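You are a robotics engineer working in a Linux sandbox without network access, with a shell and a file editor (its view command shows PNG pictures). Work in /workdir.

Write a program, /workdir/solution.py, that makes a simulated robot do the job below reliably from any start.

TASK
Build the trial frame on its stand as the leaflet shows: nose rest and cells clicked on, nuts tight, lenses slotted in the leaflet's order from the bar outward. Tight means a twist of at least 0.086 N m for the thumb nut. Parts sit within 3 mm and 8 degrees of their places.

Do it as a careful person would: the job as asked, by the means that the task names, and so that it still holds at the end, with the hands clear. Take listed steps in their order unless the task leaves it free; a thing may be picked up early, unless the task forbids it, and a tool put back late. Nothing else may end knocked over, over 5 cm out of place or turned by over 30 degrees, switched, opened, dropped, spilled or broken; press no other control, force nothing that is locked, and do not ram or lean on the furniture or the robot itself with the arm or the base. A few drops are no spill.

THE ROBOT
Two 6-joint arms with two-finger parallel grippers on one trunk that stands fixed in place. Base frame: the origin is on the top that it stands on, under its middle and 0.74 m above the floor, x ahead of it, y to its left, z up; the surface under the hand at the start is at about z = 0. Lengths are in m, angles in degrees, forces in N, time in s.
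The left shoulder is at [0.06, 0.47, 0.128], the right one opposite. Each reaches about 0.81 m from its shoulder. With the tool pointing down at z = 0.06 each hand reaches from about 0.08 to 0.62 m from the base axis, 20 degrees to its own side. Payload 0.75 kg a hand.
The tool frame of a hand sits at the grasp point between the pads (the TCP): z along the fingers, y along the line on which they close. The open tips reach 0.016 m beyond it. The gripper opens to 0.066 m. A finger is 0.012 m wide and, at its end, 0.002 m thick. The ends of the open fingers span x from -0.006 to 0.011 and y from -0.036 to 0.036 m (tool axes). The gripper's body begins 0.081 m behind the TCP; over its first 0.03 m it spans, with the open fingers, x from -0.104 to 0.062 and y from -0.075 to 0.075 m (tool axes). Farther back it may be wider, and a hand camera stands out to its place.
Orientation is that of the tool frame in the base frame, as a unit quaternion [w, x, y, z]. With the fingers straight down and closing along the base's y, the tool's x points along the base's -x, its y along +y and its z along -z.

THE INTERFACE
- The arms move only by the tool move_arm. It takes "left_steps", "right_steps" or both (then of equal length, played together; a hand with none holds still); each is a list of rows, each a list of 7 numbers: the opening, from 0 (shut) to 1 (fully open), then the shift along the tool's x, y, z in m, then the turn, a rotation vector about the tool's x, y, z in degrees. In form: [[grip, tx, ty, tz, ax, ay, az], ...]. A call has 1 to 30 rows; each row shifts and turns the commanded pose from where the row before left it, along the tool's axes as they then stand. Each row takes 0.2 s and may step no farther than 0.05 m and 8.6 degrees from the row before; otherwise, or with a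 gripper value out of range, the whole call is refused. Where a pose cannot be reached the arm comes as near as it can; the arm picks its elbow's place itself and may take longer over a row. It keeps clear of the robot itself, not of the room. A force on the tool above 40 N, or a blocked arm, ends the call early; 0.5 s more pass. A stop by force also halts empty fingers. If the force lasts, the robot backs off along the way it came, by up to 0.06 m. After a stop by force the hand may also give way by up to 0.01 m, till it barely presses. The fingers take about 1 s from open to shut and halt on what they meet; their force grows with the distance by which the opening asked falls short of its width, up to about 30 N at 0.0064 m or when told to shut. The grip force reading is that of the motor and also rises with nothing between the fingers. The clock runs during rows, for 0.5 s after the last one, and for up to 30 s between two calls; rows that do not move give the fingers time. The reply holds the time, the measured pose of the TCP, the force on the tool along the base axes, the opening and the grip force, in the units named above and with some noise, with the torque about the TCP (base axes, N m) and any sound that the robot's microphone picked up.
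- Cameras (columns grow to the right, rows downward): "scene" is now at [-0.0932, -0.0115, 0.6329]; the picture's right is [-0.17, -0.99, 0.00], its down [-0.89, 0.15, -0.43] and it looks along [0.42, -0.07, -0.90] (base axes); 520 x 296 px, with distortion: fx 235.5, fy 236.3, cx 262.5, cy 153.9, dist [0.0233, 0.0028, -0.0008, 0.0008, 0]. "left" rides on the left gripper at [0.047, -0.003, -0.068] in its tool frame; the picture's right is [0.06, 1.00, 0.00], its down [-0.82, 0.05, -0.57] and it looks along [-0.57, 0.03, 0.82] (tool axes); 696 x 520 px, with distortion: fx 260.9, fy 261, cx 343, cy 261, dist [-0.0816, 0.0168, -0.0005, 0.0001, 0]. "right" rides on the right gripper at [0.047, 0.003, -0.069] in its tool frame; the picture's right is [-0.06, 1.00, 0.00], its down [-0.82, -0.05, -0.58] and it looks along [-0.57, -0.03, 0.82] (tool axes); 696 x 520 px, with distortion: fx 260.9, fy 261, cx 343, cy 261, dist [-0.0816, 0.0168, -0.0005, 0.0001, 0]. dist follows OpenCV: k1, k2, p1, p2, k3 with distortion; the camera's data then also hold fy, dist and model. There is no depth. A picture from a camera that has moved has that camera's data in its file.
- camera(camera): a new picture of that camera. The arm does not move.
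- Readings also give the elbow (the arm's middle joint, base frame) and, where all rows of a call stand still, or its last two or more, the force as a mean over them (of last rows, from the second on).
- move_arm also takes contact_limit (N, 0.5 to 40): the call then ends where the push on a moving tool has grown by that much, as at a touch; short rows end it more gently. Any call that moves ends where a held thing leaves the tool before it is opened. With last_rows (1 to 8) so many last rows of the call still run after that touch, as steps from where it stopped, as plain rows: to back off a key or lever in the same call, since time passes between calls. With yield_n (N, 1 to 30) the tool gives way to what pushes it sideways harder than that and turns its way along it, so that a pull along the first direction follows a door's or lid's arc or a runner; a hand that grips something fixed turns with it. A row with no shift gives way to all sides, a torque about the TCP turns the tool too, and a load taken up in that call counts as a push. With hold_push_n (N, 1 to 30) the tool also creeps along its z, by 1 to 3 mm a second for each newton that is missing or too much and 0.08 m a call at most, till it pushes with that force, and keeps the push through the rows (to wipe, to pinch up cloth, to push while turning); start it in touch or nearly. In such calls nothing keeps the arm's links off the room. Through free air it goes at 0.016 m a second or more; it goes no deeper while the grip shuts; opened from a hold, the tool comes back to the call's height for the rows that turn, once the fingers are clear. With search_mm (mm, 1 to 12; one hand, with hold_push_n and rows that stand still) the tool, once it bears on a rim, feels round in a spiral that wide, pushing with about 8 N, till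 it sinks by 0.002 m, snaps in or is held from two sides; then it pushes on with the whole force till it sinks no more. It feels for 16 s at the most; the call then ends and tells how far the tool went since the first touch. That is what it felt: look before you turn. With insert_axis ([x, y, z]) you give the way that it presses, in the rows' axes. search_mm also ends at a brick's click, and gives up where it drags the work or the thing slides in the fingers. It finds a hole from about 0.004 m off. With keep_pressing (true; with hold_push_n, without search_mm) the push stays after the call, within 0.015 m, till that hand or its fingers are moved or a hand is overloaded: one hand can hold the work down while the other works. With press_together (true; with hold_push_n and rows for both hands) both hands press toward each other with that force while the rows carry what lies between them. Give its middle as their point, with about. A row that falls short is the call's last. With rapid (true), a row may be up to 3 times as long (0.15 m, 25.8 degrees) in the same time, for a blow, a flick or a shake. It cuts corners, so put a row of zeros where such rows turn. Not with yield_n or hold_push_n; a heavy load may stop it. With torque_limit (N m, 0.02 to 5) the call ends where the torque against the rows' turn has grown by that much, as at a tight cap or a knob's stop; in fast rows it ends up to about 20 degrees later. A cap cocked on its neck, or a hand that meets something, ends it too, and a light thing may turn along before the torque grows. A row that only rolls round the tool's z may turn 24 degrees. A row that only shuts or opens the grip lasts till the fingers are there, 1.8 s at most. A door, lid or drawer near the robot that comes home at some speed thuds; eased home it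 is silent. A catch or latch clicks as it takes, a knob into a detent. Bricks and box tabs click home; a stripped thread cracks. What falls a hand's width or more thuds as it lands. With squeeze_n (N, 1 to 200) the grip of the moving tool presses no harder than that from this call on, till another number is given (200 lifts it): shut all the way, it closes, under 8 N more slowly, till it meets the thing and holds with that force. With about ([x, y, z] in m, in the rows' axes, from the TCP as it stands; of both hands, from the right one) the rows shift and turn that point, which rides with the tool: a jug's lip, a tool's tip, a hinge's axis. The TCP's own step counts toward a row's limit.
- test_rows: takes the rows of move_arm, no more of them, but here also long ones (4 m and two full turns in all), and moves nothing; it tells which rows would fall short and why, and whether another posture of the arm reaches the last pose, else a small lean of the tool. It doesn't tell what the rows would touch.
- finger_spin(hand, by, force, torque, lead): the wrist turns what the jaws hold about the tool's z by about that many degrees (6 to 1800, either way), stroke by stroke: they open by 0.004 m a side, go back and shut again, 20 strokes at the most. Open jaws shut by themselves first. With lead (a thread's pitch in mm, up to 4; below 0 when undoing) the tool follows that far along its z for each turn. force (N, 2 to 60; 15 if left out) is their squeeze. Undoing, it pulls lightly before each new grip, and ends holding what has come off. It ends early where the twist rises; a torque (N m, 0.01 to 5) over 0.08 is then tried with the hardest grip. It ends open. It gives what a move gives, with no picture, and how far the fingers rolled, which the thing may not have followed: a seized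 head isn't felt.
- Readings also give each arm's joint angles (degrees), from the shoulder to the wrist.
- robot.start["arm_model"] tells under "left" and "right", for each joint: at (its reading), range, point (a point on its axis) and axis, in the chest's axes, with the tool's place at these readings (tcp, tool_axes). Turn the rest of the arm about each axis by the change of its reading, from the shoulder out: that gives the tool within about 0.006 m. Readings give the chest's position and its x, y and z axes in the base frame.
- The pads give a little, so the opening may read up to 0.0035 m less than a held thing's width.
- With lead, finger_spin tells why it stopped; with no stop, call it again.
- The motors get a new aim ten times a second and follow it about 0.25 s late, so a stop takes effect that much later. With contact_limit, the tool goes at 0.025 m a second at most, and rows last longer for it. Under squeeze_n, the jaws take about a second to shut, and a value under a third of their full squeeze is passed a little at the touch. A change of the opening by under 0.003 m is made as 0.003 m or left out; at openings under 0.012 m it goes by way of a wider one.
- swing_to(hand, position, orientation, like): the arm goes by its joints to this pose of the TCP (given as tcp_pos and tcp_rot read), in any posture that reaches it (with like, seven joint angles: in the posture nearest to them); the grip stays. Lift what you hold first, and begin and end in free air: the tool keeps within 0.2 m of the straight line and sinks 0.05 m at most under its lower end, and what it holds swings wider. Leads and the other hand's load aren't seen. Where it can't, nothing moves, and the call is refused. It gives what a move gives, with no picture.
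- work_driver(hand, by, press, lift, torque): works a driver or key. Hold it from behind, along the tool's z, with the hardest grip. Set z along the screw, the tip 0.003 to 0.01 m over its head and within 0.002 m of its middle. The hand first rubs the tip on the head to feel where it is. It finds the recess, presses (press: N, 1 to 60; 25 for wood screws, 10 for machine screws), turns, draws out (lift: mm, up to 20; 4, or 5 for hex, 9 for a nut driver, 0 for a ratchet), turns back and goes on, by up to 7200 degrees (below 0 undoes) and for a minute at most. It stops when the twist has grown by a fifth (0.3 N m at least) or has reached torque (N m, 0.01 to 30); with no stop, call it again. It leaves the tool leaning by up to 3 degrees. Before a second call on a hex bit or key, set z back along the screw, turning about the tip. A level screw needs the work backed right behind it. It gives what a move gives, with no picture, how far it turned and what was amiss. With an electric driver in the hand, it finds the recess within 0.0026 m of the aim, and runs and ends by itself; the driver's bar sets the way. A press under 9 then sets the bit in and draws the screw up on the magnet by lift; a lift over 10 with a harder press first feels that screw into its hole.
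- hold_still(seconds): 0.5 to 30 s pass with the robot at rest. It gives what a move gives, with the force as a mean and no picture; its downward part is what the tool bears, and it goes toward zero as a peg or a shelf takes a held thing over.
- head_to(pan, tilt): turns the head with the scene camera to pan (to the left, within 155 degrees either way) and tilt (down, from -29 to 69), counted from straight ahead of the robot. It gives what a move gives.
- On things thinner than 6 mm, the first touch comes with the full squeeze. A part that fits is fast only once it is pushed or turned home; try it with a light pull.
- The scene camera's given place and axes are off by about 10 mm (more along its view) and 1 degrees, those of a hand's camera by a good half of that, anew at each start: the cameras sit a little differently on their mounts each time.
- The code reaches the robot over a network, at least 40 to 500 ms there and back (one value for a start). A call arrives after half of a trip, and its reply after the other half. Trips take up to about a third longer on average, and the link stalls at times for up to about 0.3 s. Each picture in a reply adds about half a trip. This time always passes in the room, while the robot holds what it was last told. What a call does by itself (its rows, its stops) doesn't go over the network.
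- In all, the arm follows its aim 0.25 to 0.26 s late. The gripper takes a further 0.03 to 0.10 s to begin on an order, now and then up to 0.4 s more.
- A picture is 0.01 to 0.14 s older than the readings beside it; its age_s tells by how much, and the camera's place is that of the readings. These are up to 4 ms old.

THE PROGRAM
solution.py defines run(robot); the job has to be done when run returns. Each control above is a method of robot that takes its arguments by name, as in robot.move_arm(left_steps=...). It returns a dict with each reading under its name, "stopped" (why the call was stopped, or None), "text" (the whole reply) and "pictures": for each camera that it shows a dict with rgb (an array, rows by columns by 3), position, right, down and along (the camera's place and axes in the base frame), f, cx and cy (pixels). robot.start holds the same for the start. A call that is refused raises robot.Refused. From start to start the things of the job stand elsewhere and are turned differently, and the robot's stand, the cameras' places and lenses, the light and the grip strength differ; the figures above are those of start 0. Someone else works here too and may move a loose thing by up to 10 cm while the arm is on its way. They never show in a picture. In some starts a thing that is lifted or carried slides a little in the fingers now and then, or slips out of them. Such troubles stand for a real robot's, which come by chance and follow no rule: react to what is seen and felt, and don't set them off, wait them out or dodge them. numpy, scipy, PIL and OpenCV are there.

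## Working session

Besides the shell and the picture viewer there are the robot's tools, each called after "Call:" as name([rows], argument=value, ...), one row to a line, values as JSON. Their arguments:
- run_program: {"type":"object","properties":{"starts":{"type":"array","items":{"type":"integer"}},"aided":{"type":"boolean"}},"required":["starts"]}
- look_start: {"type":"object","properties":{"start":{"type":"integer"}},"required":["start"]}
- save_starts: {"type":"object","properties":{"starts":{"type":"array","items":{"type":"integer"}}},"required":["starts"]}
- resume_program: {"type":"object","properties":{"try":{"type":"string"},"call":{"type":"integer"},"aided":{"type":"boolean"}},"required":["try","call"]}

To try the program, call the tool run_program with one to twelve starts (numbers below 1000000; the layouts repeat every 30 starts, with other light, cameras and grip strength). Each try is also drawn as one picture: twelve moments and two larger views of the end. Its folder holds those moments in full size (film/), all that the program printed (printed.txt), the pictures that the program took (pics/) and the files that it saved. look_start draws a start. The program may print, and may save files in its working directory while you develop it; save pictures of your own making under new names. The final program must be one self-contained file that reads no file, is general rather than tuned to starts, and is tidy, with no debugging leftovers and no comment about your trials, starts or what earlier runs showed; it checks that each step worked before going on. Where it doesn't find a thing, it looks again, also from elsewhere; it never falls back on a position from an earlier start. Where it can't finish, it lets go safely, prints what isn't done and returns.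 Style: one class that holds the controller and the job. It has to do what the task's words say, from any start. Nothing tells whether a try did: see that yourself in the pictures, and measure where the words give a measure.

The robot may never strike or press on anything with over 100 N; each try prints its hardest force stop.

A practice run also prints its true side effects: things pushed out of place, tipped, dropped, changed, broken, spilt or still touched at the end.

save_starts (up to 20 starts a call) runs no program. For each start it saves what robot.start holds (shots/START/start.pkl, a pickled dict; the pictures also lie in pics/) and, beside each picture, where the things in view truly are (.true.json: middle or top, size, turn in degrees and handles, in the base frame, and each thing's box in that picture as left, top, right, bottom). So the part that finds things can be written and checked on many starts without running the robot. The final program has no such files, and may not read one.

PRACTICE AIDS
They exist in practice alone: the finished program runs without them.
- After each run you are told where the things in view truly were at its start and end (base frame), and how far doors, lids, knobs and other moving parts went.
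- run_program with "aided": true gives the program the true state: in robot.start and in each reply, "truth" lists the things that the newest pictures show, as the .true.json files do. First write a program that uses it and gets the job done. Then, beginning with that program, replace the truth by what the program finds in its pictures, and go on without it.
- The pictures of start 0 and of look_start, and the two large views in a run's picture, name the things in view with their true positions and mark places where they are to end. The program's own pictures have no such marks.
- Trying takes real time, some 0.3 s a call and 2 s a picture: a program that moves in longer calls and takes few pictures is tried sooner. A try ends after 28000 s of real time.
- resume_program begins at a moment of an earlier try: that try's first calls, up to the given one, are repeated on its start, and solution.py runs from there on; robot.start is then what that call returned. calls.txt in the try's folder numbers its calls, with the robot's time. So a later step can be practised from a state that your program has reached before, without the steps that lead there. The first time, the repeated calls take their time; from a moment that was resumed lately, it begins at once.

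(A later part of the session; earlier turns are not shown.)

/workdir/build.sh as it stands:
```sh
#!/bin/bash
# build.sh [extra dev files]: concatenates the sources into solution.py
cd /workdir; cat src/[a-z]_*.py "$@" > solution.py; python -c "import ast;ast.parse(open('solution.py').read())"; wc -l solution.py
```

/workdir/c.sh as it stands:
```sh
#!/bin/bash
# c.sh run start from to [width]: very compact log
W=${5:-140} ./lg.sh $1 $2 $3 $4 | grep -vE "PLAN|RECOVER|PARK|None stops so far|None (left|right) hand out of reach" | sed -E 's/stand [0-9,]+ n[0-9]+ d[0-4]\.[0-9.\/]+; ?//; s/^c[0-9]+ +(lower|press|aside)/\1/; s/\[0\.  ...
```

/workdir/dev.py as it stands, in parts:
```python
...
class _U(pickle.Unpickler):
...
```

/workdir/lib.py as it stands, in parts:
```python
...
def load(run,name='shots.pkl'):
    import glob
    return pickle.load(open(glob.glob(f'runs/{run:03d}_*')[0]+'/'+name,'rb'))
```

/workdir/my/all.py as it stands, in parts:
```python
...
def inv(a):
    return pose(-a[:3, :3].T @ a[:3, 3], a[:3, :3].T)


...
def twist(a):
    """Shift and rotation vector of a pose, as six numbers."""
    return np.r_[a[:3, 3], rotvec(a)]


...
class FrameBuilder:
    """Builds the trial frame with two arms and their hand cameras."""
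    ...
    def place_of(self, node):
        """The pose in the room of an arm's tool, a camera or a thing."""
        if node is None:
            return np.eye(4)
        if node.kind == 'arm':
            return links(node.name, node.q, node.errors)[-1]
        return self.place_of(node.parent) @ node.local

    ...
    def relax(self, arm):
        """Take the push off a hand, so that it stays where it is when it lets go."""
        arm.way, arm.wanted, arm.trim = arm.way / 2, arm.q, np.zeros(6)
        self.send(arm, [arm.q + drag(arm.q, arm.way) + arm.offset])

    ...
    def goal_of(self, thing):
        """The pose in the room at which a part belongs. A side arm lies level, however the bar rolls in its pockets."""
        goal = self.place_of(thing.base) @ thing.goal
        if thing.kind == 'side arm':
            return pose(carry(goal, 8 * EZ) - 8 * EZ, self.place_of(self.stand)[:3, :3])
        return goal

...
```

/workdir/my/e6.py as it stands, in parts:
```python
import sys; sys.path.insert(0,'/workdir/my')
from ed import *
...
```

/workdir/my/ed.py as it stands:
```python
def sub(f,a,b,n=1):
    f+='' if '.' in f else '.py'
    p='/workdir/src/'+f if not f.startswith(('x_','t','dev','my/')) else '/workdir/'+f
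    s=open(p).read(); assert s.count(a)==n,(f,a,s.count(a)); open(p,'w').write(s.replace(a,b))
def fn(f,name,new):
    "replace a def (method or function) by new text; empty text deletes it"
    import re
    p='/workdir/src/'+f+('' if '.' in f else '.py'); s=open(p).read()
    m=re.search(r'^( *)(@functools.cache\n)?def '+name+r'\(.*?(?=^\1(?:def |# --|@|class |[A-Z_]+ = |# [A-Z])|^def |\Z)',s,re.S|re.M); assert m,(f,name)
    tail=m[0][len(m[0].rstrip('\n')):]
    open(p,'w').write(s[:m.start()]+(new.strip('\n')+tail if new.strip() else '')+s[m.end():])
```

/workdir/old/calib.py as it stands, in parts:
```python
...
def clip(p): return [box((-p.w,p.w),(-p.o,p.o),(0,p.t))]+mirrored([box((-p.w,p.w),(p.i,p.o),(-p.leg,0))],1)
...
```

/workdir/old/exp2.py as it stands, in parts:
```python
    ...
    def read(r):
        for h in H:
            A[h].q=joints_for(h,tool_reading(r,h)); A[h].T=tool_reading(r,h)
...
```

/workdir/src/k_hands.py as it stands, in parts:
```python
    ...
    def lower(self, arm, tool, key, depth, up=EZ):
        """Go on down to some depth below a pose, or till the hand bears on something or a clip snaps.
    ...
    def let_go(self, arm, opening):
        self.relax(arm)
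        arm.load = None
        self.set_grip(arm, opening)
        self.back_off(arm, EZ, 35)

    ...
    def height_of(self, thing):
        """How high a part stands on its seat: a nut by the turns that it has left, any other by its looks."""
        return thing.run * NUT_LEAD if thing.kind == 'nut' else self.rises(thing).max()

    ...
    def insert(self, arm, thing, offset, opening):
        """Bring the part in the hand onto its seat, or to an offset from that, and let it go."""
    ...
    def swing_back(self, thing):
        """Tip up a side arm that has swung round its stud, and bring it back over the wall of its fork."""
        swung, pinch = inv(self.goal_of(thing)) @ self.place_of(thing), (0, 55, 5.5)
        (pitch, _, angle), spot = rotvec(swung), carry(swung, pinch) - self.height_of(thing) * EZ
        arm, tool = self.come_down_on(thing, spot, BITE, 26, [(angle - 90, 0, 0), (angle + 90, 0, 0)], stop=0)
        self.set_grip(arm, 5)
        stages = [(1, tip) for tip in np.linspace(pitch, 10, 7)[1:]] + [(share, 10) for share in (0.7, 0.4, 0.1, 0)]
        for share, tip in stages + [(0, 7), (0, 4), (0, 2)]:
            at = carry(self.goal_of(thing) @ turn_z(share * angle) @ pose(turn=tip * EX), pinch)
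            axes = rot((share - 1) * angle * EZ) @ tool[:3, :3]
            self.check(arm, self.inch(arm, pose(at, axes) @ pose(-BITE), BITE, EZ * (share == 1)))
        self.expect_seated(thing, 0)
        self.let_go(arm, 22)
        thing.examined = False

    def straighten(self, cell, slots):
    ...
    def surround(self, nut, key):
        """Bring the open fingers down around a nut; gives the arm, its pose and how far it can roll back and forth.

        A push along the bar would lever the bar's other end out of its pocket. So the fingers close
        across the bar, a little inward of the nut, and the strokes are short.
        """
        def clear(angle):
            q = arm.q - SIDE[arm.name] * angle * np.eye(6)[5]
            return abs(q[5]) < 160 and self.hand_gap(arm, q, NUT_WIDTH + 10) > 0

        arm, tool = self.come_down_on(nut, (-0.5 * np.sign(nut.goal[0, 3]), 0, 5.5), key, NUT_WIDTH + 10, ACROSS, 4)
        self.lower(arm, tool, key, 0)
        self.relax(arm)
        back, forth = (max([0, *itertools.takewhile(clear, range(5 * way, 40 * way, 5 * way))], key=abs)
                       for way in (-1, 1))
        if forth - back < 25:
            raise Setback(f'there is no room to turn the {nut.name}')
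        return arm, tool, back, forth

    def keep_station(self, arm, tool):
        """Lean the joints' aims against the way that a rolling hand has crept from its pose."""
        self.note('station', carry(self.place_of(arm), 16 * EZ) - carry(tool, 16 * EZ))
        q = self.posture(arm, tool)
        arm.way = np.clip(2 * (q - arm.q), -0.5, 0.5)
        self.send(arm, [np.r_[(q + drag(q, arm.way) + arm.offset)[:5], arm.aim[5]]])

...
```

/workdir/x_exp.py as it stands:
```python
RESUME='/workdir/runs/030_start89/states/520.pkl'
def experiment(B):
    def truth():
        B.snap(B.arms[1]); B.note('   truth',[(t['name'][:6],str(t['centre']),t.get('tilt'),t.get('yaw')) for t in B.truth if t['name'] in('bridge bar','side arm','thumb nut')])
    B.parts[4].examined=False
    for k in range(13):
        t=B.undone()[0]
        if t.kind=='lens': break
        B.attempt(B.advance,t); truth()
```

Call:
resume_program(try="030_start89", call=520, aided=true)

```text
start 89: the program ran to its end; ended at 1373 s after 299 calls; force stops 0; side effects: none; picture: runs/034_start89/film.png
truly, at the start (base frame, m): trial frame stand middle [0.256, -0.023, 0.041], turned 174.0 degrees; bridge bar middle [0.383, -0.25, 0.032], turned -79.0 degrees; side arm middle [0.334, 0.29, 0.033], turned -90.0 degrees; side arm middle [0.334, 0.252, 0.033], turned -90.0 degrees; minus sphere lens middle [0.314, -0.261, 0.038], turned -79.0 degrees; plus sphere lens middle [0.243, -0.212, 0.038], turned -79.0 degrees; minus cylinder lens middle [0.266, -0.333, 0.038], turned -79.0 degrees; plus cylinder lens middle [0.302, -0.2, 0.038], turned -79.0 degrees; filter lens middle [0.255, -0.272, 0.038], turned -79.0 degrees; prism lens middle [0.325, -0.322, 0.038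], turned -79.0 degrees; nose rest middle [0.263, 0.172, 0.016], turned 159.0 degrees; lens cell middle [0.402, 0.155, 0.042], turned -90.0 degrees; thumb nut middle [0.414, 0.222, 0.014], turned -116.0 degrees; lens cell middle [0.336, 0.155, 0.042], turned -90.0 degrees; thumb nut middle [0.393, 0.091, 0.006], turned 72.0 degrees; trial lens board middle [0.322, -0.262, 0.012], turned -79.0 degrees
truly, at the end (base frame, m): trial frame stand middle [0.296, -0.041, 0.041], turned -172.0 degrees; bridge bar middle [0.292, -0.012, 0.076], turned -173.0 degrees; side arm middle [0.37, -0.065, 0.067], turned -172.0 degrees; side arm middle [0.231, -0.084, 0.067], turned -172.0 degrees; minus sphere lens middle [0.313, -0.261, 0.038], turned -79.0 degrees; plus sphere lens middle [0.243, -0.212, 0.038], turned -79.0 degrees; minus cylinder lens middle [0.266, -0.333, 0.038], turned -79.0 degrees; plus cylinder lens middle [0.301, -0.2, 0.038], turned -79.0 degrees; filter lens middle [0.254, -0.273, 0.038], turned -79.0 degrees; prism lens middle [0.325, -0.322, 0.038], turned -79.0 degrees; nose rest middle [0.292, -0.017, 0.062], turned -172.0 degrees; lens cell middle [0.258, -0.004, 0.048], turned -173.0 degrees; thumb nut middle [0.361, -0.003, 0.086], turned 57.0 degrees; lens cell middle [0.322, 0.004, 0.048], turned -172.0 degrees; thumb nut middle [0.393, 0.091, 0.006], turned 72.0 degrees; trial frame leaflet middle [0.554, 0.041, 0.133], turned -91.0 degrees
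```

```bash
cd /workdir && cat > st.sh <<'E'
#!/bin/bash
# st.sh run start: steps with the nut strokes' station errors
cut -c1-260 runs/$(printf %03d $1)_start$2/log.txt | grep -vE "^ *[0-9]+ c[0-9]+ +(lower|aside|press|#|PARK|PLAN|RECOVER)" | sed -E 's/^ *[0-9]+ //; s/ +/ /g' | awk '/station/{sub(/^c[0-9]+ /,""); sub(/station/,""); gsub(/[\[\]]/,""); printf " %.0f,%.0f,%.0f",$1,$2,$3; next} {print ""; printf "%s",$0}' | cut -c1-${W:-330}
E
chmod +x st.sh; ./st.sh 34 89 | sed -E 's/\[thumb ,\[0.393.*//; s/,\[side a,\[0.[12][^]]*\][^]]*\]//' | head -50
```

```text
c0 EXAMINE left side arm
c8 truth [[bridge,[0.258, 0.009, 0.076],0,175.00],[side a,[0.306, -0.058, 0.067],0,160.00],[thumb ,[0.327, 0.003, 0.086],0,-110.00],
c8 SPIN left nut -1200 10.60 0,-1,-2 -1,1,1 -1,-1,0 -0,1,2 -0,-0,2 -0,0,1 -0,1,1 -1,-0,1 0,0,1 -0,-0,1 -0,0,2 0,-0,-0 -0,2,4 0,0,2 -0,-0,1 0,1,2 -1,-1,1 1,1,2
c71 sits True [ 0. -0.1 2. ] 0.73 [2.]
c72 truth [[bridge,[0.256, 0.009, 0.076],0,175.00],[side a,[0.311, -0.056, 0.055],12,166.00],[thumb ,[0.326, 0.003, 0.088],0,23.00],
c72 EXAMINE left side arm
c79 truth [[bridge,[0.256, 0.009, 0.076],0,175.00],[side a,[0.311, -0.056, 0.055],12,166.00],[thumb ,[0.326, 0.003, 0.088],0,23.00],
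c79 SWING_BACK left side arm
c106 truth [[bridge,[0.27, 0.002, 0.076],0,179.00],[side a,[0.323, -0.058, 0.056],12,165.00],[thumb ,[0.34, 0.0, 0.088],0,24.00],
c106 EXAMINE left side arm
c113 truth [[bridge,[0.27, 0.002, 0.076],0,179.00],[side a,[0.323, -0.058, 0.056],12,165.00],[thumb ,[0.34, 0.0, 0.088],0,24.00],
c113 SWING_BACK left side arm
c140 truth [[bridge,[0.277, -0.007, 0.076],0,-175.00],[side a,[0.341, -0.061, 0.055],12,175.00],[thumb ,[0.347, -0.001, 0.088],0,30.00],
c140 EXAMINE left side arm
c147 truth [[bridge,[0.277, -0.007, 0.076],0,-175.00],[side a,[0.341, -0.061, 0.055],12,175.00],[thumb ,[0.347, -0.001, 0.088],0,30.00],
c147 SWING_BACK left side arm
c174 truth [[bridge,[0.292, -0.012, 0.076],0,-172.00],[side a,[0.354, -0.063, 0.055],12,175.00],[thumb ,[0.361, -0.003, 0.088],0,31.00],
c174 EXAMINE left side arm
c181 truth [[bridge,[0.292, -0.012, 0.076],0,-172.00],[side a,[0.354, -0.063, 0.055],12,175.00],[thumb ,[0.361, -0.003, 0.088],0,31.00],
c181 SWING_BACK left side arm
c208 truth [[bridge,[0.291, -0.011, 0.076],2,-172.00],[side a,[0.369, -0.064, 0.067],0,-172.00],[thumb ,[0.36, -0.001, 0.088],2,31.00],
c208 EXAMINE left side arm
c215 truth [[bridge,[0.291, -0.011, 0.076],2,-172.00],[side a,[0.369, -0.064, 0.067],0,-172.00],[thumb ,[0.36, -0.001, 0.088],2,31.00],
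c215 SPIN left nut 1100 13.10 0,-1,-0 0,0,1 -1,-1,-3 -0,-0,2 -1,-1,-1 -0,0,3 -0,-1,1 1,1,1 -0,-1,-0 0,0,1 -0,-0,3 -0,-0,1 -0,0,0 0,0,2 -1,-0,-0 0,1,2 -0,-1,0 -0,-0,0 1,0,4 -0,0,1
c275 sits True [-0.1 0.2 0.4] 0.79 [0.4]
c276 truth [[bridge,[0.291, -0.012, 0.076],0,-172.00],[side a,[0.369, -0.066, 0.067],0,-172.00],[thumb ,[0.36, -0.003, 0.086],0,174.00],
c276 SPIN left nut 120 13.10 -1,-0,-4 0,0,5 -0,-0,2
c298 sits True [-0. 0.3 0.5] 0.75 [0.5]
c299 truth [[bridge,[0.292, -0.012, 0.076],0,-173.00],[side a,[0.37, -0.065, 0.067],0,-172.00],[thumb ,[0.361, -0.003, 0.086],0,57.00],
c299 END
```

```bash
cd /workdir && ./c.sh 34 89 79 108 170 | head -14; ./c.sh 34 89 181 210 170 | head -12; cat > my/q45.py <<'E'
exec(open('/workdir/dev.py').read())
FrameBuilder.note=lambda *a:0
for c in 79,113,147,181:
    B=FrameBuilder.__new__(FrameBuilder); B.__dict__=_U(open(f'/workdir/runs/034_start89/states/{c}.pkl','rb')).load()
    t=B.parts[4]; print(c,twist(inv(B.goal_of(t))@B.place_of(t)),B.height_of(t))
E
python my/q45.py
```

```text
c79 truth [[bridge,[0.256, 0.009, 0.076],0,175.00],[side a,[0.311, -0.056, 0.055],12,166.00],[side a,[0.182, -0.048, 0.067],0,176.00],[thumb ,[0.326, 0.003, 0.088],0,23.0
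c79 SWING_BACK left side arm
c81 #13 R bar 52,53 n126 d0.4/0.1; left side arm 73 n303 d0.4/1.5
c83 #14 R bar 42,43 n84 d0.2/0.1; left side arm 73 n352 d0.3/0.2
aside [0.6]; c106 truth [[bridge,[0.27, 0.002, 0.076],0,179.00],[side a,[0.323, -0.058, 0.056],12,165.00],[side a,[0.199, -0.06, 0.067],0,178.00],[thumb ,[0.34, 0.0, 0.088],0,24.00],[
c106 EXAMINE left side arm
c108 #16 R stand 10,23+2 n537 d17.0/3.5
c181 truth [[bridge,[0.292, -0.012, 0.076],0,-172.00],[side a,[0.354, -0.063, 0.055],12,175.00],[side a,[0.231, -0.085, 0.067],0,-172.00],[thumb ,[0.361, -0.003, 0.088],0
c181 SWING_BACK left side arm
c183 #34 R bar 56,55 n357 d0.7/0.5; left side arm 65,64 n164 d0.6/0.8
c185 #35 R bar 54,58 n340 d0.3/0.2; left side arm 68,65 n195 d0.4/0.4
aside [0.1]; c208 truth [[bridge,[0.291, -0.011, 0.076],2,-172.00],[side a,[0.369, -0.064, 0.067],0,-172.00],[side a,[0.231, -0.085, 0.067],0,-172.00],[thumb ,[0.36, -0.001, 0.088],2,
c208 EXAMINE left side arm
c210 #37 R stand 71,74 n247 d0.6/0.1
79 [  1.18  -0.08   2.85 -12.81  -2.09  -8.45] -3.501231767068191
113 [  0.39   0.28   2.62 -12.57  -1.85 -13.43] -3.550743256636105
147 [  0.26   0.2    2.67 -12.98  -1.72  -9.39] -3.7755248728296085
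181 [ -0.04   0.37   2.5  -12.39  -1.72 -13.48] -3.577756801793983
```

```bash
cd /workdir && cat > my/e7.py <<'E'
import sys; sys.path.insert(0,'/workdir/my')
from ed import *
sub('k_hands','arm.way = np.clip(2 * (q - arm.q), -0.5, 0.5)','arm.way = np.clip(0.8 * arm.way + 0.5 * (q - arm.q), -0.5, 0.5)')
sub('k_hands','''        self.lower(arm, tool, key, 0)
        self.relax(arm)
''','''        self.lower(arm, tool, key, 0)
        arm.way = np.zeros(6)
        self.keep_station(arm, tool)
''')
sub('k_hands','''np.linspace(pitch, 10, 7)[1:]] + [(share, 10) for share in (0.7, 0.4, 0.1, 0)]
        for share, tip in stages + [(0, 7), (0, 4), (0, 2)]:''','''np.linspace(pitch, 13, 8)[1:]] + [(share, 13) for share in (0.99, 0.7, 0.4, 0.1, 0)]
        for share, tip in stages + [(0, 10), (0, 7), (0, 4), (0, 2)]:''')
sub('k_hands','''        self.let_go(arm, 22)
        thing.examined = False
''','''        self.let_go(arm, 22)
        thing.examined, thing.impasses = False, thing.impasses + 1
''')
E
python my/e7.py; echo 'LIMIT,SKIP=2600,14' > x_exp.py; ./build.sh x_log.py x_exp.py
```

```text
2684 solution.py
```

Call:
run_program(starts=[77,80,81,82,84,90,95,97,100,103,118,119], aided=true)

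```text
start 77: the program ran to its end; ended at 2607 s after 1583 calls; force stops 0; side effects: none; picture: runs/035_start77/film.png
truly, at the start (base frame, m): trial frame stand middle [0.238, 0.028, 0.041], turned -105.0 degrees; bridge bar middle [0.39, -0.213, 0.032], turned -85.0 degrees; side arm middle [0.321, 0.333, 0.033], turned -90.0 degrees; side arm middle [0.321, 0.295, 0.033], turned -90.0 degrees; minus sphere lens middle [0.32, -0.217, 0.038], turned -85.0 degrees; plus sphere lens middle [0.255, -0.16, 0.038], turned -85.0 degrees; minus cylinder lens middle [0.266, -0.284, 0.038], turned -85.0 degrees; plus cylinder lens middle [0.315, -0.155, 0.038], turned -85.0 degrees; filter lens middle [0.261, -0.222, 0.038], turned -85.0 degrees; prism lens middle [0.326, -0.279, 0.038], turned -85.0 degrees; nose rest middle [0.298, 0.176, 0.016], turned -153.0 degrees; lens cell middle [0.355, 0.231, 0.028], turned -95.0 degrees; thumb nut middle [0.247, 0.251, 0.014], turned -90.0 degrees; lens cell middle [0.394, 0.122, 0.02], turned -33.0 degrees; thumb nut middle [0.417, 0.278, 0.014], turned -27.0 degrees; frame parts board middle [0.322, 0.253, 0.035], turned -90.0 degrees
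truly, at the end (base frame, m): trial frame stand middle [0.238, 0.028, 0.041], turned -105.0 degrees; plus sphere lens middle [0.188, 0.002, 0.05], turned -105.0 degrees; minus cylinder lens middle [0.198, 0.068, 0.051], turned -105.0 degrees; plus cylinder lens middle [0.183, 0.007, 0.051], turned -105.0 degrees; filter lens middle [0.198, -0.089, 0.016], turned 60.0 degrees; prism lens middle [0.27, -0.021, 0.127], turned -89.0 degrees; lens cell middle [0.207, 0.069, 0.048], turned -105.0 degrees; lens cell middle [0.19, 0.007, 0.048], turned -105.0 degrees; trial lens board middle [0.273, 0.043, 0.101], turned -89.0 degrees; frame parts board middle [0.322, 0.254, 0.035], turned -90.0 degrees; trial frame leaflet middle [0.598, 0.057, 0.133], turned -93.0 degrees

start 80: the program ran to its end; ended at 2021 s after 1194 calls; force stops 0; side effects: none; picture: runs/035_start80/film.png
truly, at the start (base frame, m): trial frame stand middle [0.337, 0.006, 0.041], turned -92.0 degrees; bridge bar middle [0.379, -0.238, 0.032], turned -99.0 degrees; side arm middle [0.321, 0.333, 0.033], turned -90.0 degrees; side arm middle [0.23, 0.268, 0.01], turned 91.0 degrees; minus sphere lens middle [0.311, -0.225, 0.038], turned -99.0 degrees; plus sphere lens middle [0.261, -0.155, 0.038], turned -99.0 degrees; minus cylinder lens middle [0.242, -0.277, 0.038], turned -99.0 degrees; plus cylinder lens middle [0.32, -0.164, 0.038], turned -99.0 degrees; filter lens middle [0.251, -0.216, 0.038], turned -99.0 degrees; prism lens middle [0.301, -0.286, 0.038], turned -99.0 degrees; nose rest middle [0.305, 0.132, 0.008], turned 15.0 degrees; lens cell middle [0.37, 0.203, 0.028], turned 149.0 degrees; thumb nut middle [0.253, 0.143, 0.007], turned 8.0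 degrees; lens cell middle [0.411, 0.284, 0.02], turned -152.0 degrees; thumb nut middle [0.224, 0.302, 0.014], turned 153.0 degrees; frame parts board middle [0.322, 0.253, 0.035], turned -90.0 degrees
truly, at the end (base frame, m): trial frame stand middle [0.337, 0.006, 0.041], turned -92.0 degrees; bridge bar middle [0.307, 0.007, 0.076], turned -92.0 degrees; side arm middle [0.374, 0.075, 0.067], turned -92.0 degrees; side arm middle [0.368, -0.065, 0.067], turned -93.0 degrees; minus sphere lens middle [0.296, 0.039, 0.051], turned -94.0 degrees; plus sphere lens middle [0.294, -0.026, 0.051], turned -92.0 degrees; minus cylinder lens middle [0.289, 0.039, 0.051], turned -93.0 degrees; plus cylinder lens middle [0.287, -0.023, 0.051], turned -92.0 degrees; filter lens middle [0.282, 0.04, 0.051], turned -94.0 degrees; prism lens middle [0.28, -0.022, 0.051], turned -92.0 degrees; nose rest middle [0.313, 0.007, 0.062], turned -92.0 degrees; lens cell middle [0.297, 0.04, 0.048], turned -94.0 degrees; thumb nut middle [0.305, -0.062, 0.086], turned -22.0 degrees; lens cell middle [0.295, -0.024, 0.048], turned -92.0 degrees; orange t-shirt middle [0.302, 0.487, 0.028], its own corners (two of the hem, then the upper outer ends) [[0.239, 0.505, 0.002], [0.268, 0.418, 0.002], [0.298, 0.391, 0.001], [0.258, 0.569, 0.001]], the middle of its top edge [0.402, 0.466, 0.002], 20% lying open; frame parts board middle [0.322, 0.253, 0.035], turned -90.0 degrees

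start 81: the program ran to its end; ended at 1678 s after 1131 calls; force stops 0; side effects: none; picture: runs/035_start81/film.png
truly, at the start (base frame, m): trial frame stand middle [0.286, -0.041, 0.041], turned -94.0 degrees; bridge bar middle [0.408, -0.256, 0.032], turned -91.0 degrees; side arm middle [0.172, 0.286, 0.01], turned 0.0 degrees; side arm middle [0.306, 0.234, 0.033], turned -89.0 degrees; minus sphere lens middle [0.338, -0.252, 0.038], turned -91.0 degrees; plus sphere lens middle [0.279, -0.189, 0.038], turned -91.0 degrees; minus cylinder lens middle [0.276, -0.313, 0.038], turned -91.0 degrees; plus cylinder lens middle [0.339, -0.19, 0.038], turned -91.0 degrees; filter lens middle [0.278, -0.251, 0.038], turned -91.0 degrees; prism lens middle [0.336, -0.314, 0.038], turned -91.0 degrees; nose rest middle [0.323, 0.199, 0.016], turned 35.0 degrees; lens cell middle [0.376, 0.139, 0.042], turned -89.0 degrees; thumb nut middle [0.245, 0.151, 0.014], turned -155.0 degrees; lens cell middle [0.31, 0.137, 0.042], turned -89.0 degrees; thumb nut middle [0.273, 0.19, 0.014], turned -89.0 degrees; trial frame leaflet middle [0.567, 0.044, 0.133], turned -91.0 degrees
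truly, at the end (base frame, m): trial frame stand middle [0.286, -0.041, 0.041], turned -94.0 degrees; bridge bar middle [0.256, -0.039, 0.076], turned -94.0 degrees; side arm middle [0.314, -0.113, 0.067], turned -94.0 degrees; side arm middle [0.324, 0.027, 0.067], turned -94.0 degrees; minus sphere lens middle [0.246, -0.004, 0.051], turned -94.0 degrees; plus sphere lens middle [0.241, -0.071, 0.051], turned -93.0 degrees; minus cylinder lens middle [0.238, -0.004, 0.051], turned -94.0 degrees; plus cylinder lens middle [0.234, -0.069, 0.051], turned 87.0 degrees; filter lens middle [0.232, -0.007, 0.051], turned -94.0 degrees; prism lens middle [0.227, -0.068, 0.051], turned 87.0 degrees; nose rest middle [0.262, -0.039, 0.062], turned -95.0 degrees; lens cell middle [0.247, -0.006, 0.048], turned -94.0 degrees; thumb nut middle [0.251, -0.109, 0.086], turned -93.0 degrees; lens cell middle [0.242, -0.07, 0.048], turned -93.0 degrees; thumb nut middle [0.261, 0.031, 0.086], turned -172.0 degrees; orange t-shirt middle [0.302, 0.437, 0.028], its own corners (two of the hem, then the upper outer ends) [[0.239, 0.455, 0.002], [0.267, 0.368, 0.002], [0.298, 0.341, 0.001], [0.258, 0.519, 0.001]], the middle of its top edge [0.401, 0.416, 0.002], 20% lying open

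start 82: the program ran to its end; ended at 1973 s after 1160 calls; force stops 0; side effects: none; picture: runs/035_start82/film.png
truly, at the start (base frame, m): trial frame stand middle [0.309, 0.008, 0.041], turned -90.0 degrees; bridge bar middle [0.384, -0.234, 0.032], turned -95.0 degrees; side arm middle [0.298, 0.335, 0.033], turned -90.0 degrees; side arm middle [0.298, 0.297, 0.033], turned -90.0 degrees; minus sphere lens middle [0.314, -0.226, 0.038], turned -95.0 degrees; plus sphere lens middle [0.26, -0.159, 0.038], turned -95.0 degrees; minus cylinder lens middle [0.249, -0.282, 0.038], turned -95.0 degrees; plus cylinder lens middle [0.319, -0.164, 0.038], turned -95.0 degrees; filter lens middle [0.254, -0.22, 0.038], turned -95.0 degrees; prism lens middle [0.309, -0.287, 0.038], turned -95.0 degrees; nose rest middle [0.234, 0.188, 0.04], turned -90.0 degrees; lens cell middle [0.391, 0.251, 0.028], turned 91.0 degrees; thumb nut middle [0.3, 0.218, 0.014], turned 91.0 degrees; lens cell middle [0.317, 0.167, 0.02], turned -115.0 degrees; thumb nut middle [0.265, 0.253, 0.014], turned -90.0 degrees; frame parts board middle [0.3, 0.255, 0.035], turned -90.0 degrees
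truly, at the end (base frame, m): trial frame stand middle [0.31, 0.008, 0.041], turned -90.0 degrees; bridge bar middle [0.28, 0.008, 0.076], turned -90.0 degrees; side arm middle [0.344, -0.062, 0.067], turned -91.0 degrees; side arm middle [0.344, 0.078, 0.067], turned -90.0 degrees; minus sphere lens middle [0.268, 0.042, 0.051], turned -89.0 degrees; plus sphere lens middle [0.267, -0.025, 0.051], turned -91.0 degrees; minus cylinder lens middle [0.261, 0.039, 0.051], turned -90.0 degrees; plus cylinder lens middle [0.26, -0.025, 0.051], turned -91.0 degrees; filter lens middle [0.254, 0.042, 0.051], turned -89.0 degrees; prism lens middle [0.253, -0.026, 0.051], turned -91.0 degrees; nose rest middle [0.286, 0.008, 0.062], turned -91.0 degrees; lens cell middle [0.269, 0.04, 0.048], turned -90.0 degrees; thumb nut middle [0.28, -0.062, 0.086], turned 60.0 degrees; lens cell middle [0.268, -0.024, 0.048], turned -91.0 degrees; thumb nut middle [0.281, 0.078, 0.086], turned -62.0 degrees; orange t-shirt middle [0.302, 0.487, 0.028], its own corners (two of the hem, then the upper outer ends) [[0.239, 0.505, 0.002], [0.268, 0.418, 0.002], [0.298, 0.391, 0.001], [0.258, 0.569, 0.001]], the middle of its top edge [0.402, 0.466, 0.002], 20% lying open

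start 84: the program ran to its end; ended at 2811 s after 1404 calls; force stops 0; side effects: none; picture: runs/035_start84/film.png
truly, at the start (base frame, m): trial frame stand middle [0.313, 0.022, 0.041], turned -29.0 degrees; bridge bar middle [0.384, -0.207, 0.032], turned -90.0 degrees; side arm middle [0.32, 0.344, 0.033], turned -93.0 degrees; side arm middle [0.405, 0.292, 0.01], turned -87.0 degrees; minus sphere lens middle [0.314, -0.205, 0.038], turned -90.0 degrees; plus sphere lens middle [0.254, -0.143, 0.038], turned -90.0 degrees; minus cylinder lens middle [0.254, -0.267, 0.038], turned -90.0 degrees; plus cylinder lens middle [0.314, -0.143, 0.038], turned -90.0 degrees; filter lens middle [0.254, -0.205, 0.038], turned -90.0 degrees; prism lens middle [0.314, -0.267, 0.038], turned -90.0 degrees; nose rest middle [0.248, 0.201, 0.04], turned -93.0 degrees; lens cell middle [0.382, 0.206, 0.042], turned -93.0 degrees; thumb nut middle [0.239, 0.303, 0.014], turned -169.0 degrees; lens cell middle [0.316, 0.209, 0.042], turned -93.0 degrees; thumb nut middle [0.283, 0.264, 0.014], turned -93.0 degrees; trial lens board middle [0.322, -0.207, 0.012], turned -90.0 degrees
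truly, at the end (base frame, m): trial frame stand middle [0.313, 0.022, 0.041], turned -29.0 degrees; bridge bar middle [0.299, -0.003, 0.076], turned -29.0 degrees; side arm middle [0.269, 0.086, 0.067], turned -29.0 degrees; side arm middle [0.391, 0.018, 0.067], turned -30.0 degrees; minus sphere lens middle [0.266, 0.0, 0.051], turned -29.0 degrees; plus sphere lens middle [0.32, -0.03, 0.051], turned -29.0 degrees; minus cylinder lens middle [0.262, -0.006, 0.051], turned -29.0 degrees; plus cylinder lens middle [0.319, -0.037, 0.051], turned -29.0 degrees; prism lens middle [0.185, -0.295, 0.001], turned -134.0 degrees; nose rest middle [0.302, 0.002, 0.062], turned -30.0 degrees; lens cell middle [0.321, -0.029, 0.048], turned -29.0 degrees; lens cell middle [0.265, 0.002, 0.048], turned -29.0 degrees; thumb nut middle [0.238, 0.031, 0.086], turned -101.0 degrees; frame parts board middle [0.32, 0.262, 0.035], turned -92.0 degrees; trial lens board middle [0.308, -0.142, 0.047], turned -96.0 degrees; orange t-shirt middle [0.302, 0.487, 0.028], its own corners (two of the hem, then the upper outer ends) [[0.239, 0.505, 0.002], [0.267, 0.418, 0.002], [0.298, 0.391, 0.001], [0.258, 0.569, 0.001]], the middle of its top edge [0.401, 0.466, 0.002], 20% lying open

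start 90: the program ran to its end; ended at 1695 s after 1081 calls; force stops 0; side effects: none; picture: runs/035_start90/film.png
truly, at the start (base frame, m): trial frame stand middle [0.295, 0.014, 0.041], turned 15.0 degrees; bridge bar middle [0.382, -0.227, 0.032], turned -91.0 degrees; side arm middle [0.325, 0.34, 0.033], turned -88.0 degrees; side arm middle [0.326, 0.302, 0.033], turned -88.0 degrees; minus sphere lens middle [0.312, -0.224, 0.038], turned -91.0 degrees; plus sphere lens middle [0.253, -0.16, 0.038], turned -91.0 degrees; minus cylinder lens middle [0.25, -0.284, 0.038], turned -91.0 degrees; plus cylinder lens middle [0.313, -0.162, 0.038], turned -91.0 degrees; filter lens middle [0.252, -0.222, 0.038], turned -91.0 degrees; prism lens middle [0.31, -0.286, 0.038], turned -91.0 degrees; nose rest middle [0.23, 0.168, 0.012], turned 170.0 degrees; lens cell middle [0.397, 0.208, 0.042], turned -88.0 degrees; thumb nut middle [0.24, 0.238, 0.014], turned -47.0 degrees; lens cell middle [0.303, 0.176, 0.028], turned -19.0 degrees; thumb nut middle [0.386, 0.257, 0.014], turned -19.0 degrees; trial lens board middle [0.32, -0.226, 0.012], turned -91.0 degrees
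truly, at the end (base frame, m): trial frame stand middle [0.295, 0.016, 0.041], turned 15.0 degrees; bridge bar middle [0.303, -0.013, 0.076], turned 15.0 degrees; side arm middle [0.354, 0.067, 0.067], turned 15.0 degrees; side arm middle [0.219, 0.03, 0.067], turned 15.0 degrees; minus sphere lens middle [0.278, -0.033, 0.051], turned 15.0 degrees; plus sphere lens middle [0.34, -0.016, 0.051], turned 16.0 degrees; minus cylinder lens middle [0.277, -0.04, 0.051], turned 15.0 degrees; plus cylinder lens middle [0.339, -0.024, 0.051], turned 16.0 degrees; filter lens middle [0.279, -0.047, 0.051], turned 15.0 degrees; prism lens middle [0.341, -0.03, 0.051], turned 16.0 degrees; nose rest middle [0.302, -0.007, 0.062], turned 15.0 degrees; lens cell middle [0.275, -0.032, 0.048], turned 15.0 degrees; thumb nut middle [0.236, -0.031, 0.086], turned -120.0 degrees; lens cell middle [0.337, -0.015, 0.048], turned 16.0 degrees; thumb nut middle [0.371, 0.006, 0.086], turned -14.0 degrees; orange t-shirt middle [0.302, 0.487, 0.028], its own corners (two of the hem, then the upper outer ends) [[0.239, 0.505, 0.002], [0.267, 0.418, 0.002], [0.298, 0.391, 0.001], [0.258, 0.569, 0.001]], the middle of its top edge [0.401, 0.466, 0.002], 20% lying open

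start 95: the program ran to its end; ended at 2181 s after 1097 calls; force stops 0; side effects: none; picture: runs/035_start95/film.png
truly, at the start (base frame, m): trial frame stand middle [0.257, 0.025, 0.041], turned -172.0 degrees; bridge bar middle [0.381, -0.223, 0.032], turned -99.0 degrees; side arm middle [0.321, 0.333, 0.033], turned -90.0 degrees; side arm middle [0.321, 0.295, 0.033], turned -90.0 degrees; minus sphere lens middle [0.312, -0.21, 0.038], turned -99.0 degrees; plus sphere lens middle [0.263, -0.139, 0.038], turned -99.0 degrees; minus cylinder lens middle [0.243, -0.261, 0.038], turned -99.0 degrees; plus cylinder lens middle [0.323, -0.148, 0.038], turned -99.0 degrees; filter lens middle [0.253, -0.2, 0.038], turned -99.0 degrees; prism lens middle [0.302, -0.271, 0.038], turned -99.0 degrees; nose rest middle [0.215, 0.214, 0.012], turned -163.0 degrees; lens cell middle [0.389, 0.198, 0.042], turned -90.0 degrees; thumb nut middle [0.276, 0.142, 0.007], turned 0.0 degrees; lens cell middle [0.323, 0.198, 0.042], turned -90.0 degrees; thumb nut middle [0.254, 0.243, 0.014], turned -76.0 degrees; trial lens board middle [0.32, -0.213, 0.012], turned -99.0 degrees
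truly, at the end (base frame, m): trial frame stand middle [0.256, 0.019, 0.041], turned -170.0 degrees; bridge bar middle [0.251, 0.048, 0.076], turned -170.0 degrees; side arm middle [0.331, -0.003, 0.067], turned -170.0 degrees; side arm middle [0.193, -0.028, 0.067], turned -170.0 degrees; minus sphere lens middle [0.279, 0.066, 0.051], turned -170.0 degrees; plus sphere lens middle [0.215, 0.054, 0.051], turned -169.0 degrees; minus cylinder lens middle [0.278, 0.073, 0.051], turned -170.0 degrees; plus cylinder lens middle [0.215, 0.061, 0.051], turned -169.0 degrees; filter lens middle [0.279, 0.08, 0.051], turned -170.0 degrees; prism lens middle [0.213, 0.068, 0.051], turned -169.0 degrees; nose rest middle [0.252, 0.042, 0.062], turned -170.0 degrees; lens cell middle [0.28, 0.065, 0.048], turned -170.0 degrees; thumb nut middle [0.182, 0.035, 0.086], turned 16.0 degrees; lens cell middle [0.217, 0.053, 0.048], turned -169.0 degrees; thumb nut middle [0.32, 0.06, 0.086], turned 44.0 degrees; orange t-shirt middle [0.302, 0.487, 0.028], its own corners (two of the hem, then the upper outer ends) [[0.239, 0.505, 0.002], [0.267, 0.418, 0.002], [0.298, 0.391, 0.001], [0.258, 0.569, 0.001]], the middle of its top edge [0.401, 0.466, 0.002], 20% lying open

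start 97: the program ran to its end; ended at 2498 s after 1552 calls; force stops 0; side effects: none; picture: runs/035_start97/film.png
truly, at the start (base frame, m): trial frame stand middle [0.309, 0.014, 0.041], turned -88.0 degrees; bridge bar middle [0.397, -0.206, 0.032], turned -86.0 degrees; side arm middle [0.321, 0.333, 0.033], turned -90.0 degrees; side arm middle [0.321, 0.295, 0.033], turned -90.0 degrees; minus sphere lens middle [0.327, -0.209, 0.038], turned -86.0 degrees; plus sphere lens middle [0.262, -0.152, 0.038], turned -86.0 degrees; minus cylinder lens middle [0.272, -0.275, 0.038], turned -86.0 degrees; plus cylinder lens middle [0.322, -0.147, 0.038], turned -86.0 degrees; filter lens middle [0.267, -0.213, 0.038], turned -86.0 degrees; prism lens middle [0.331, -0.271, 0.038], turned -86.0 degrees; nose rest middle [0.219, 0.214, 0.012], turned -162.0 degrees; lens cell middle [0.389, 0.198, 0.042], turned -90.0 degrees; thumb nut middle [0.354, 0.137, 0.006], turned 50.0 degrees; lens cell middle [0.275, 0.19, 0.028], turned -128.0 degrees; thumb nut middle [0.287, 0.251, 0.014], turned -90.0 degrees; trial lens board middle [0.335, -0.21, 0.012], turned -86.0 degrees
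truly, at the end (base frame, m): trial frame stand middle [0.309, 0.014, 0.041], turned -88.0 degrees; filter lens middle [0.148, 0.079, 0.016], turned 90.0 degrees; prism lens middle [0.286, -0.026, 0.129], turned -97.0 degrees; orange t-shirt middle [0.302, 0.487, 0.028], its own corners (two of the hem, then the upper outer ends) [[0.239, 0.505, 0.002], [0.268, 0.418, 0.002], [0.298, 0.391, 0.001], [0.258, 0.569, 0.001]], the middle of its top edge [0.402, 0.466, 0.002], 20% lying open; frame parts board middle [0.323, 0.253, 0.035], turned -90.0 degrees; trial lens board middle [0.301, 0.029, 0.103], turned -99.0 degrees
Not done: bar, nose rest, left cell, right cell, left side arm, right side arm, left nut, right nut, red lens, black lens, yellow lens, blue lens, green lens, white lens. Last trouble: the stand is nowhere to be seen

start 100: the program ran to its end; ended at 1779 s after 1252 calls; force stops 0; side effects: none; picture: runs/035_start100/film.png
truly, at the start (base frame, m): trial frame stand middle [0.266, -0.031, 0.041], turned 85.0 degrees; bridge bar middle [0.403, -0.264, 0.032], turned -88.0 degrees; side arm middle [0.34, 0.287, 0.033], turned -94.0 degrees; side arm middle [0.338, 0.249, 0.033], turned -94.0 degrees; minus sphere lens middle [0.333, -0.265, 0.038], turned -88.0 degrees; plus sphere lens middle [0.27, -0.205, 0.038], turned -88.0 degrees; minus cylinder lens middle [0.275, -0.329, 0.038], turned -88.0 degrees; plus cylinder lens middle [0.33, -0.203, 0.038], turned -88.0 degrees; filter lens middle [0.273, -0.267, 0.038], turned -88.0 degrees; prism lens middle [0.335, -0.327, 0.038], turned -88.0 degrees; nose rest middle [0.277, 0.159, 0.016], turned 63.0 degrees; lens cell middle [0.399, 0.148, 0.042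], turned -94.0 degrees; thumb nut middle [0.336, 0.207, 0.014], turned 18.0 degrees; lens cell middle [0.333, 0.152, 0.042], turned -94.0 degrees; thumb nut middle [0.236, 0.131, 0.014], turned -53.0 degrees; frame parts board middle [0.336, 0.207, 0.035], turned -94.0 degrees
truly, at the end (base frame, m): trial frame stand middle [0.266, -0.031, 0.041], turned 85.0 degrees; bridge bar middle [0.296, -0.034, 0.076], turned 85.0 degrees; side arm middle [0.226, -0.098, 0.067], turned 84.0 degrees; side arm middle [0.238, 0.041, 0.067], turned 85.0 degrees; minus sphere lens middle [0.305, -0.065, 0.051], turned 84.0 degrees; plus sphere lens middle [0.311, -0.003, 0.051], turned 83.0 degrees; minus cylinder lens middle [0.312, -0.069, 0.051], turned 84.0 degrees; plus cylinder lens middle [0.318, -0.007, 0.051], turned 83.0 degrees; filter lens middle [0.32, -0.067, 0.051], turned 84.0 degrees; prism lens middle [0.325, -0.007, 0.051], turned 83.0 degrees; nose rest middle [0.29, -0.034, 0.062], turned 85.0 degrees; lens cell middle [0.304, -0.067, 0.048], turned 84.0 degrees; thumb nut middle [0.289, -0.104, 0.086], turned 25.0 degrees; lens cell middle [0.31, -0.004, 0.048], turned 83.0 degrees; thumb nut middle [0.302, 0.036, 0.086], turned 145.0 degrees; orange t-shirt middle [0.302, 0.437, 0.028], its own corners (two of the hem, then the upper outer ends) [[0.239, 0.455, 0.002], [0.267, 0.368, 0.002], [0.298, 0.341, 0.001], [0.258, 0.519, 0.001]], the middle of its top edge [0.401, 0.416, 0.002], 20% lying open

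start 103: the program ran to its end; ended at 2211 s after 1363 calls; force stops 0; side effects: none; picture: runs/035_start103/film.png
truly, at the start (base frame, m): trial frame stand middle [0.298, 0.031, 0.041], turned 171.0 degrees; bridge bar middle [0.377, -0.204, 0.032], turned -87.0 degrees; side arm middle [0.331, 0.337, 0.033], turned -93.0 degrees; side arm middle [0.329, 0.299, 0.033], turned -93.0 degrees; minus sphere lens middle [0.307, -0.205, 0.038], turned -87.0 degrees; plus sphere lens middle [0.244, -0.146, 0.038], turned -87.0 degrees; minus cylinder lens middle [0.25, -0.27, 0.038], turned -87.0 degrees; plus cylinder lens middle [0.304, -0.143, 0.038], turned -87.0 degrees; filter lens middle [0.247, -0.208, 0.038], turned -87.0 degrees; prism lens middle [0.309, -0.267, 0.038], turned -87.0 degrees; lens cell middle [0.413, 0.255, 0.028], turned 171.0 degrees; lens cell middle [0.326, 0.202, 0.042], turned -93.0 degrees; thumb nut middle [0.387, 0.166, 0.014], turned -90.0 degrees; frame parts board middle [0.328, 0.257, 0.035], turned -93.0 degrees; trial lens board middle [0.315, -0.207, 0.012], turned -87.0 degrees; trial frame leaflet middle [0.591, 0.026, 0.133], turned -98.0 degrees
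truly, at the end (base frame, m): trial frame stand middle [0.298, 0.029, 0.041], turned 171.0 degrees; bridge bar middle [0.303, 0.059, 0.076], turned 171.0 degrees; side arm middle [0.224, 0.007, 0.067], turned 171.0 degrees; side arm middle [0.362, -0.014, 0.067], turned 171.0 degrees; minus sphere lens middle [0.338, 0.066, 0.051], turned 171.0 degrees; plus sphere lens middle [0.271, 0.076, 0.051], turned 171.0 degrees; minus cylinder lens middle [0.339, 0.073, 0.051], turned 171.0 degrees; plus cylinder lens middle [0.274, 0.083, 0.051], turned 171.0 degrees; filter lens middle [0.34, 0.08, 0.051], turned 171.0 degrees; prism lens middle [0.273, 0.09, 0.051], turned 171.0 degrees; nose rest middle [0.302, 0.053, 0.062], turned 170.0 degrees; lens cell middle [0.273, 0.075, 0.048], turned 171.0 degrees; thumb nut middle [0.233, 0.069, 0.086], turned -130.0 degrees; lens cell middle [0.336, 0.065, 0.048], turned 171.0 degrees; thumb nut middle [0.372, 0.048, 0.086], turned -34.0 degrees; orange t-shirt middle [0.302, 0.487, 0.028], its own corners (two of the hem, then the upper outer ends) [[0.239, 0.505, 0.002], [0.267, 0.418, 0.002], [0.298, 0.391, 0.001], [0.258, 0.569, 0.001]], the middle of its top edge [0.401, 0.466, 0.002], 20% lying open

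start 118: the program ran to its end; ended at 1793 s after 1157 calls; force stops 0; side effects: none; picture: runs/035_start118/film.png
truly, at the start (base frame, m): trial frame stand middle [0.326, 0.017, 0.041], turned -168.0 degrees; bridge bar middle [0.385, -0.232, 0.032], turned -92.0 degrees; side arm middle [0.415, 0.262, 0.01], turned -88.0 degrees; side arm middle [0.321, 0.295, 0.033], turned -90.0 degrees; minus sphere lens middle [0.315, -0.228, 0.038], turned -92.0 degrees; plus sphere lens middle [0.257, -0.164, 0.038], turned -92.0 degrees; minus cylinder lens middle [0.253, -0.288, 0.038], turned -92.0 degrees; plus cylinder lens middle [0.317, -0.166, 0.038], turned -92.0 degrees; filter lens middle [0.255, -0.226, 0.038], turned -92.0 degrees; prism lens middle [0.313, -0.29, 0.038], turned -92.0 degrees; nose rest middle [0.256, 0.187, 0.04], turned -90.0 degrees; lens cell middle [0.405, 0.147, 0.018], turned -44.0 degrees; thumb nut middle [0.305, 0.141, 0.006], turned 71.0 degrees; lens cell middle [0.323, 0.198, 0.042], turned -90.0 degrees; thumb nut middle [0.211, 0.2, 0.007], turned 89.0 degrees; trial lens board middle [0.323, -0.23, 0.012], turned -92.0 degrees
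truly, at the end (base frame, m): trial frame stand middle [0.326, 0.013, 0.041], turned -167.0 degrees; bridge bar middle [0.32, 0.042, 0.076], turned -167.0 degrees; side arm middle [0.265, -0.035, 0.067], turned -168.0 degrees; side arm middle [0.401, -0.004, 0.067], turned -167.0 degrees; minus sphere lens middle [0.346, 0.062, 0.051], turned -167.0 degrees; plus sphere lens middle [0.287, 0.048, 0.051], turned -167.0 degrees; minus cylinder lens middle [0.345, 0.069, 0.051], turned -167.0 degrees; plus cylinder lens middle [0.282, 0.054, 0.051], turned -167.0 degrees; filter lens middle [0.343, 0.075, 0.051], turned -167.0 degrees; prism lens middle [0.281, 0.061, 0.051], turned -167.0 degrees; nose rest middle [0.321, 0.037, 0.062], turned -167.0 degrees; lens cell middle [0.286, 0.046, 0.048], turned -167.0 degrees; thumb nut middle [0.388, 0.058, 0.086], turned 104.0 degrees; lens cell middle [0.348, 0.061, 0.048], turned -167.0 degrees; thumb nut middle [0.251, 0.027, 0.086], turned -179.0 degrees; orange t-shirt middle [0.302, 0.487, 0.028], its own corners (two of the hem, then the upper outer ends) [[0.239, 0.505, 0.002], [0.268, 0.418, 0.002], [0.298, 0.391, 0.001], [0.258, 0.569, 0.001]], the middle of its top edge [0.402, 0.466, 0.002], 20% lying open

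start 119: the program ran to its end; ended at 1662 s after 1057 calls; force stops 0; side effects: none; picture: runs/035_start119/film.png
truly, at the start (base frame, m): trial frame stand middle [0.256, -0.023, 0.041], turned 174.0 degrees; bridge bar middle [0.383, -0.25, 0.032], turned -79.0 degrees; side arm middle [0.334, 0.29, 0.033], turned -90.0 degrees; side arm middle [0.334, 0.252, 0.033], turned -90.0 degrees; minus sphere lens middle [0.314, -0.261, 0.038], turned -79.0 degrees; plus sphere lens middle [0.243, -0.211, 0.038], turned -79.0 degrees; minus cylinder lens middle [0.267, -0.333, 0.038], turned -79.0 degrees; plus cylinder lens middle [0.302, -0.2, 0.038], turned -79.0 degrees; filter lens middle [0.255, -0.272, 0.038], turned -79.0 degrees; prism lens middle [0.326, -0.322, 0.038], turned -79.0 degrees; nose rest middle [0.263, 0.172, 0.016], turned 159.0 degrees; lens cell middle [0.402, 0.155, 0.042], turned -90.0 degrees; thumb nut middle [0.414, 0.222, 0.014], turned -116.0 degrees; lens cell middle [0.336, 0.155, 0.042], turned -90.0 degrees; thumb nut middle [0.393, 0.091, 0.006], turned 72.0 degrees; frame parts board middle [0.335, 0.21, 0.035], turned -90.0 degrees
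truly, at the end (base frame, m): trial frame stand middle [0.253, -0.038, 0.041], turned 175.0 degrees; bridge bar middle [0.256, -0.009, 0.076], turned 175.0 degrees; side arm middle [0.319, -0.079, 0.067], turned 174.0 degrees; side arm middle [0.18, -0.066, 0.067], turned 174.0 degrees; minus sphere lens middle [0.29, 0.001, 0.051], turned 175.0 degrees; plus sphere lens middle [0.226, 0.007, 0.051], turned 175.0 degrees; minus cylinder lens middle [0.288, 0.008, 0.051], turned 175.0 degrees; plus cylinder lens middle [0.225, 0.014, 0.051], turned 175.0 degrees; filter lens middle [0.288, 0.014, 0.051], turned 175.0 degrees; prism lens middle [0.224, 0.021, 0.051], turned 175.0 degrees; nose rest middle [0.255, -0.015, 0.062], turned 174.0 degrees; lens cell middle [0.225, 0.006, 0.048], turned 175.0 degrees; thumb nut middle [0.186, -0.003, 0.086], turned -32.0 degrees; lens cell middle [0.289, 0.0, 0.048], turned 175.0 degrees; thumb nut middle [0.325, -0.015, 0.086], turned -125.0 degrees; orange t-shirt middle [0.302, 0.437, 0.028], its own corners (two of the hem, then the upper outer ends) [[0.239, 0.455, 0.002], [0.267, 0.368, 0.002], [0.298, 0.341, 0.001], [0.258, 0.519, 0.001]], the middle of its top edge [0.401, 0.416, 0.002], 20% lying open
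```

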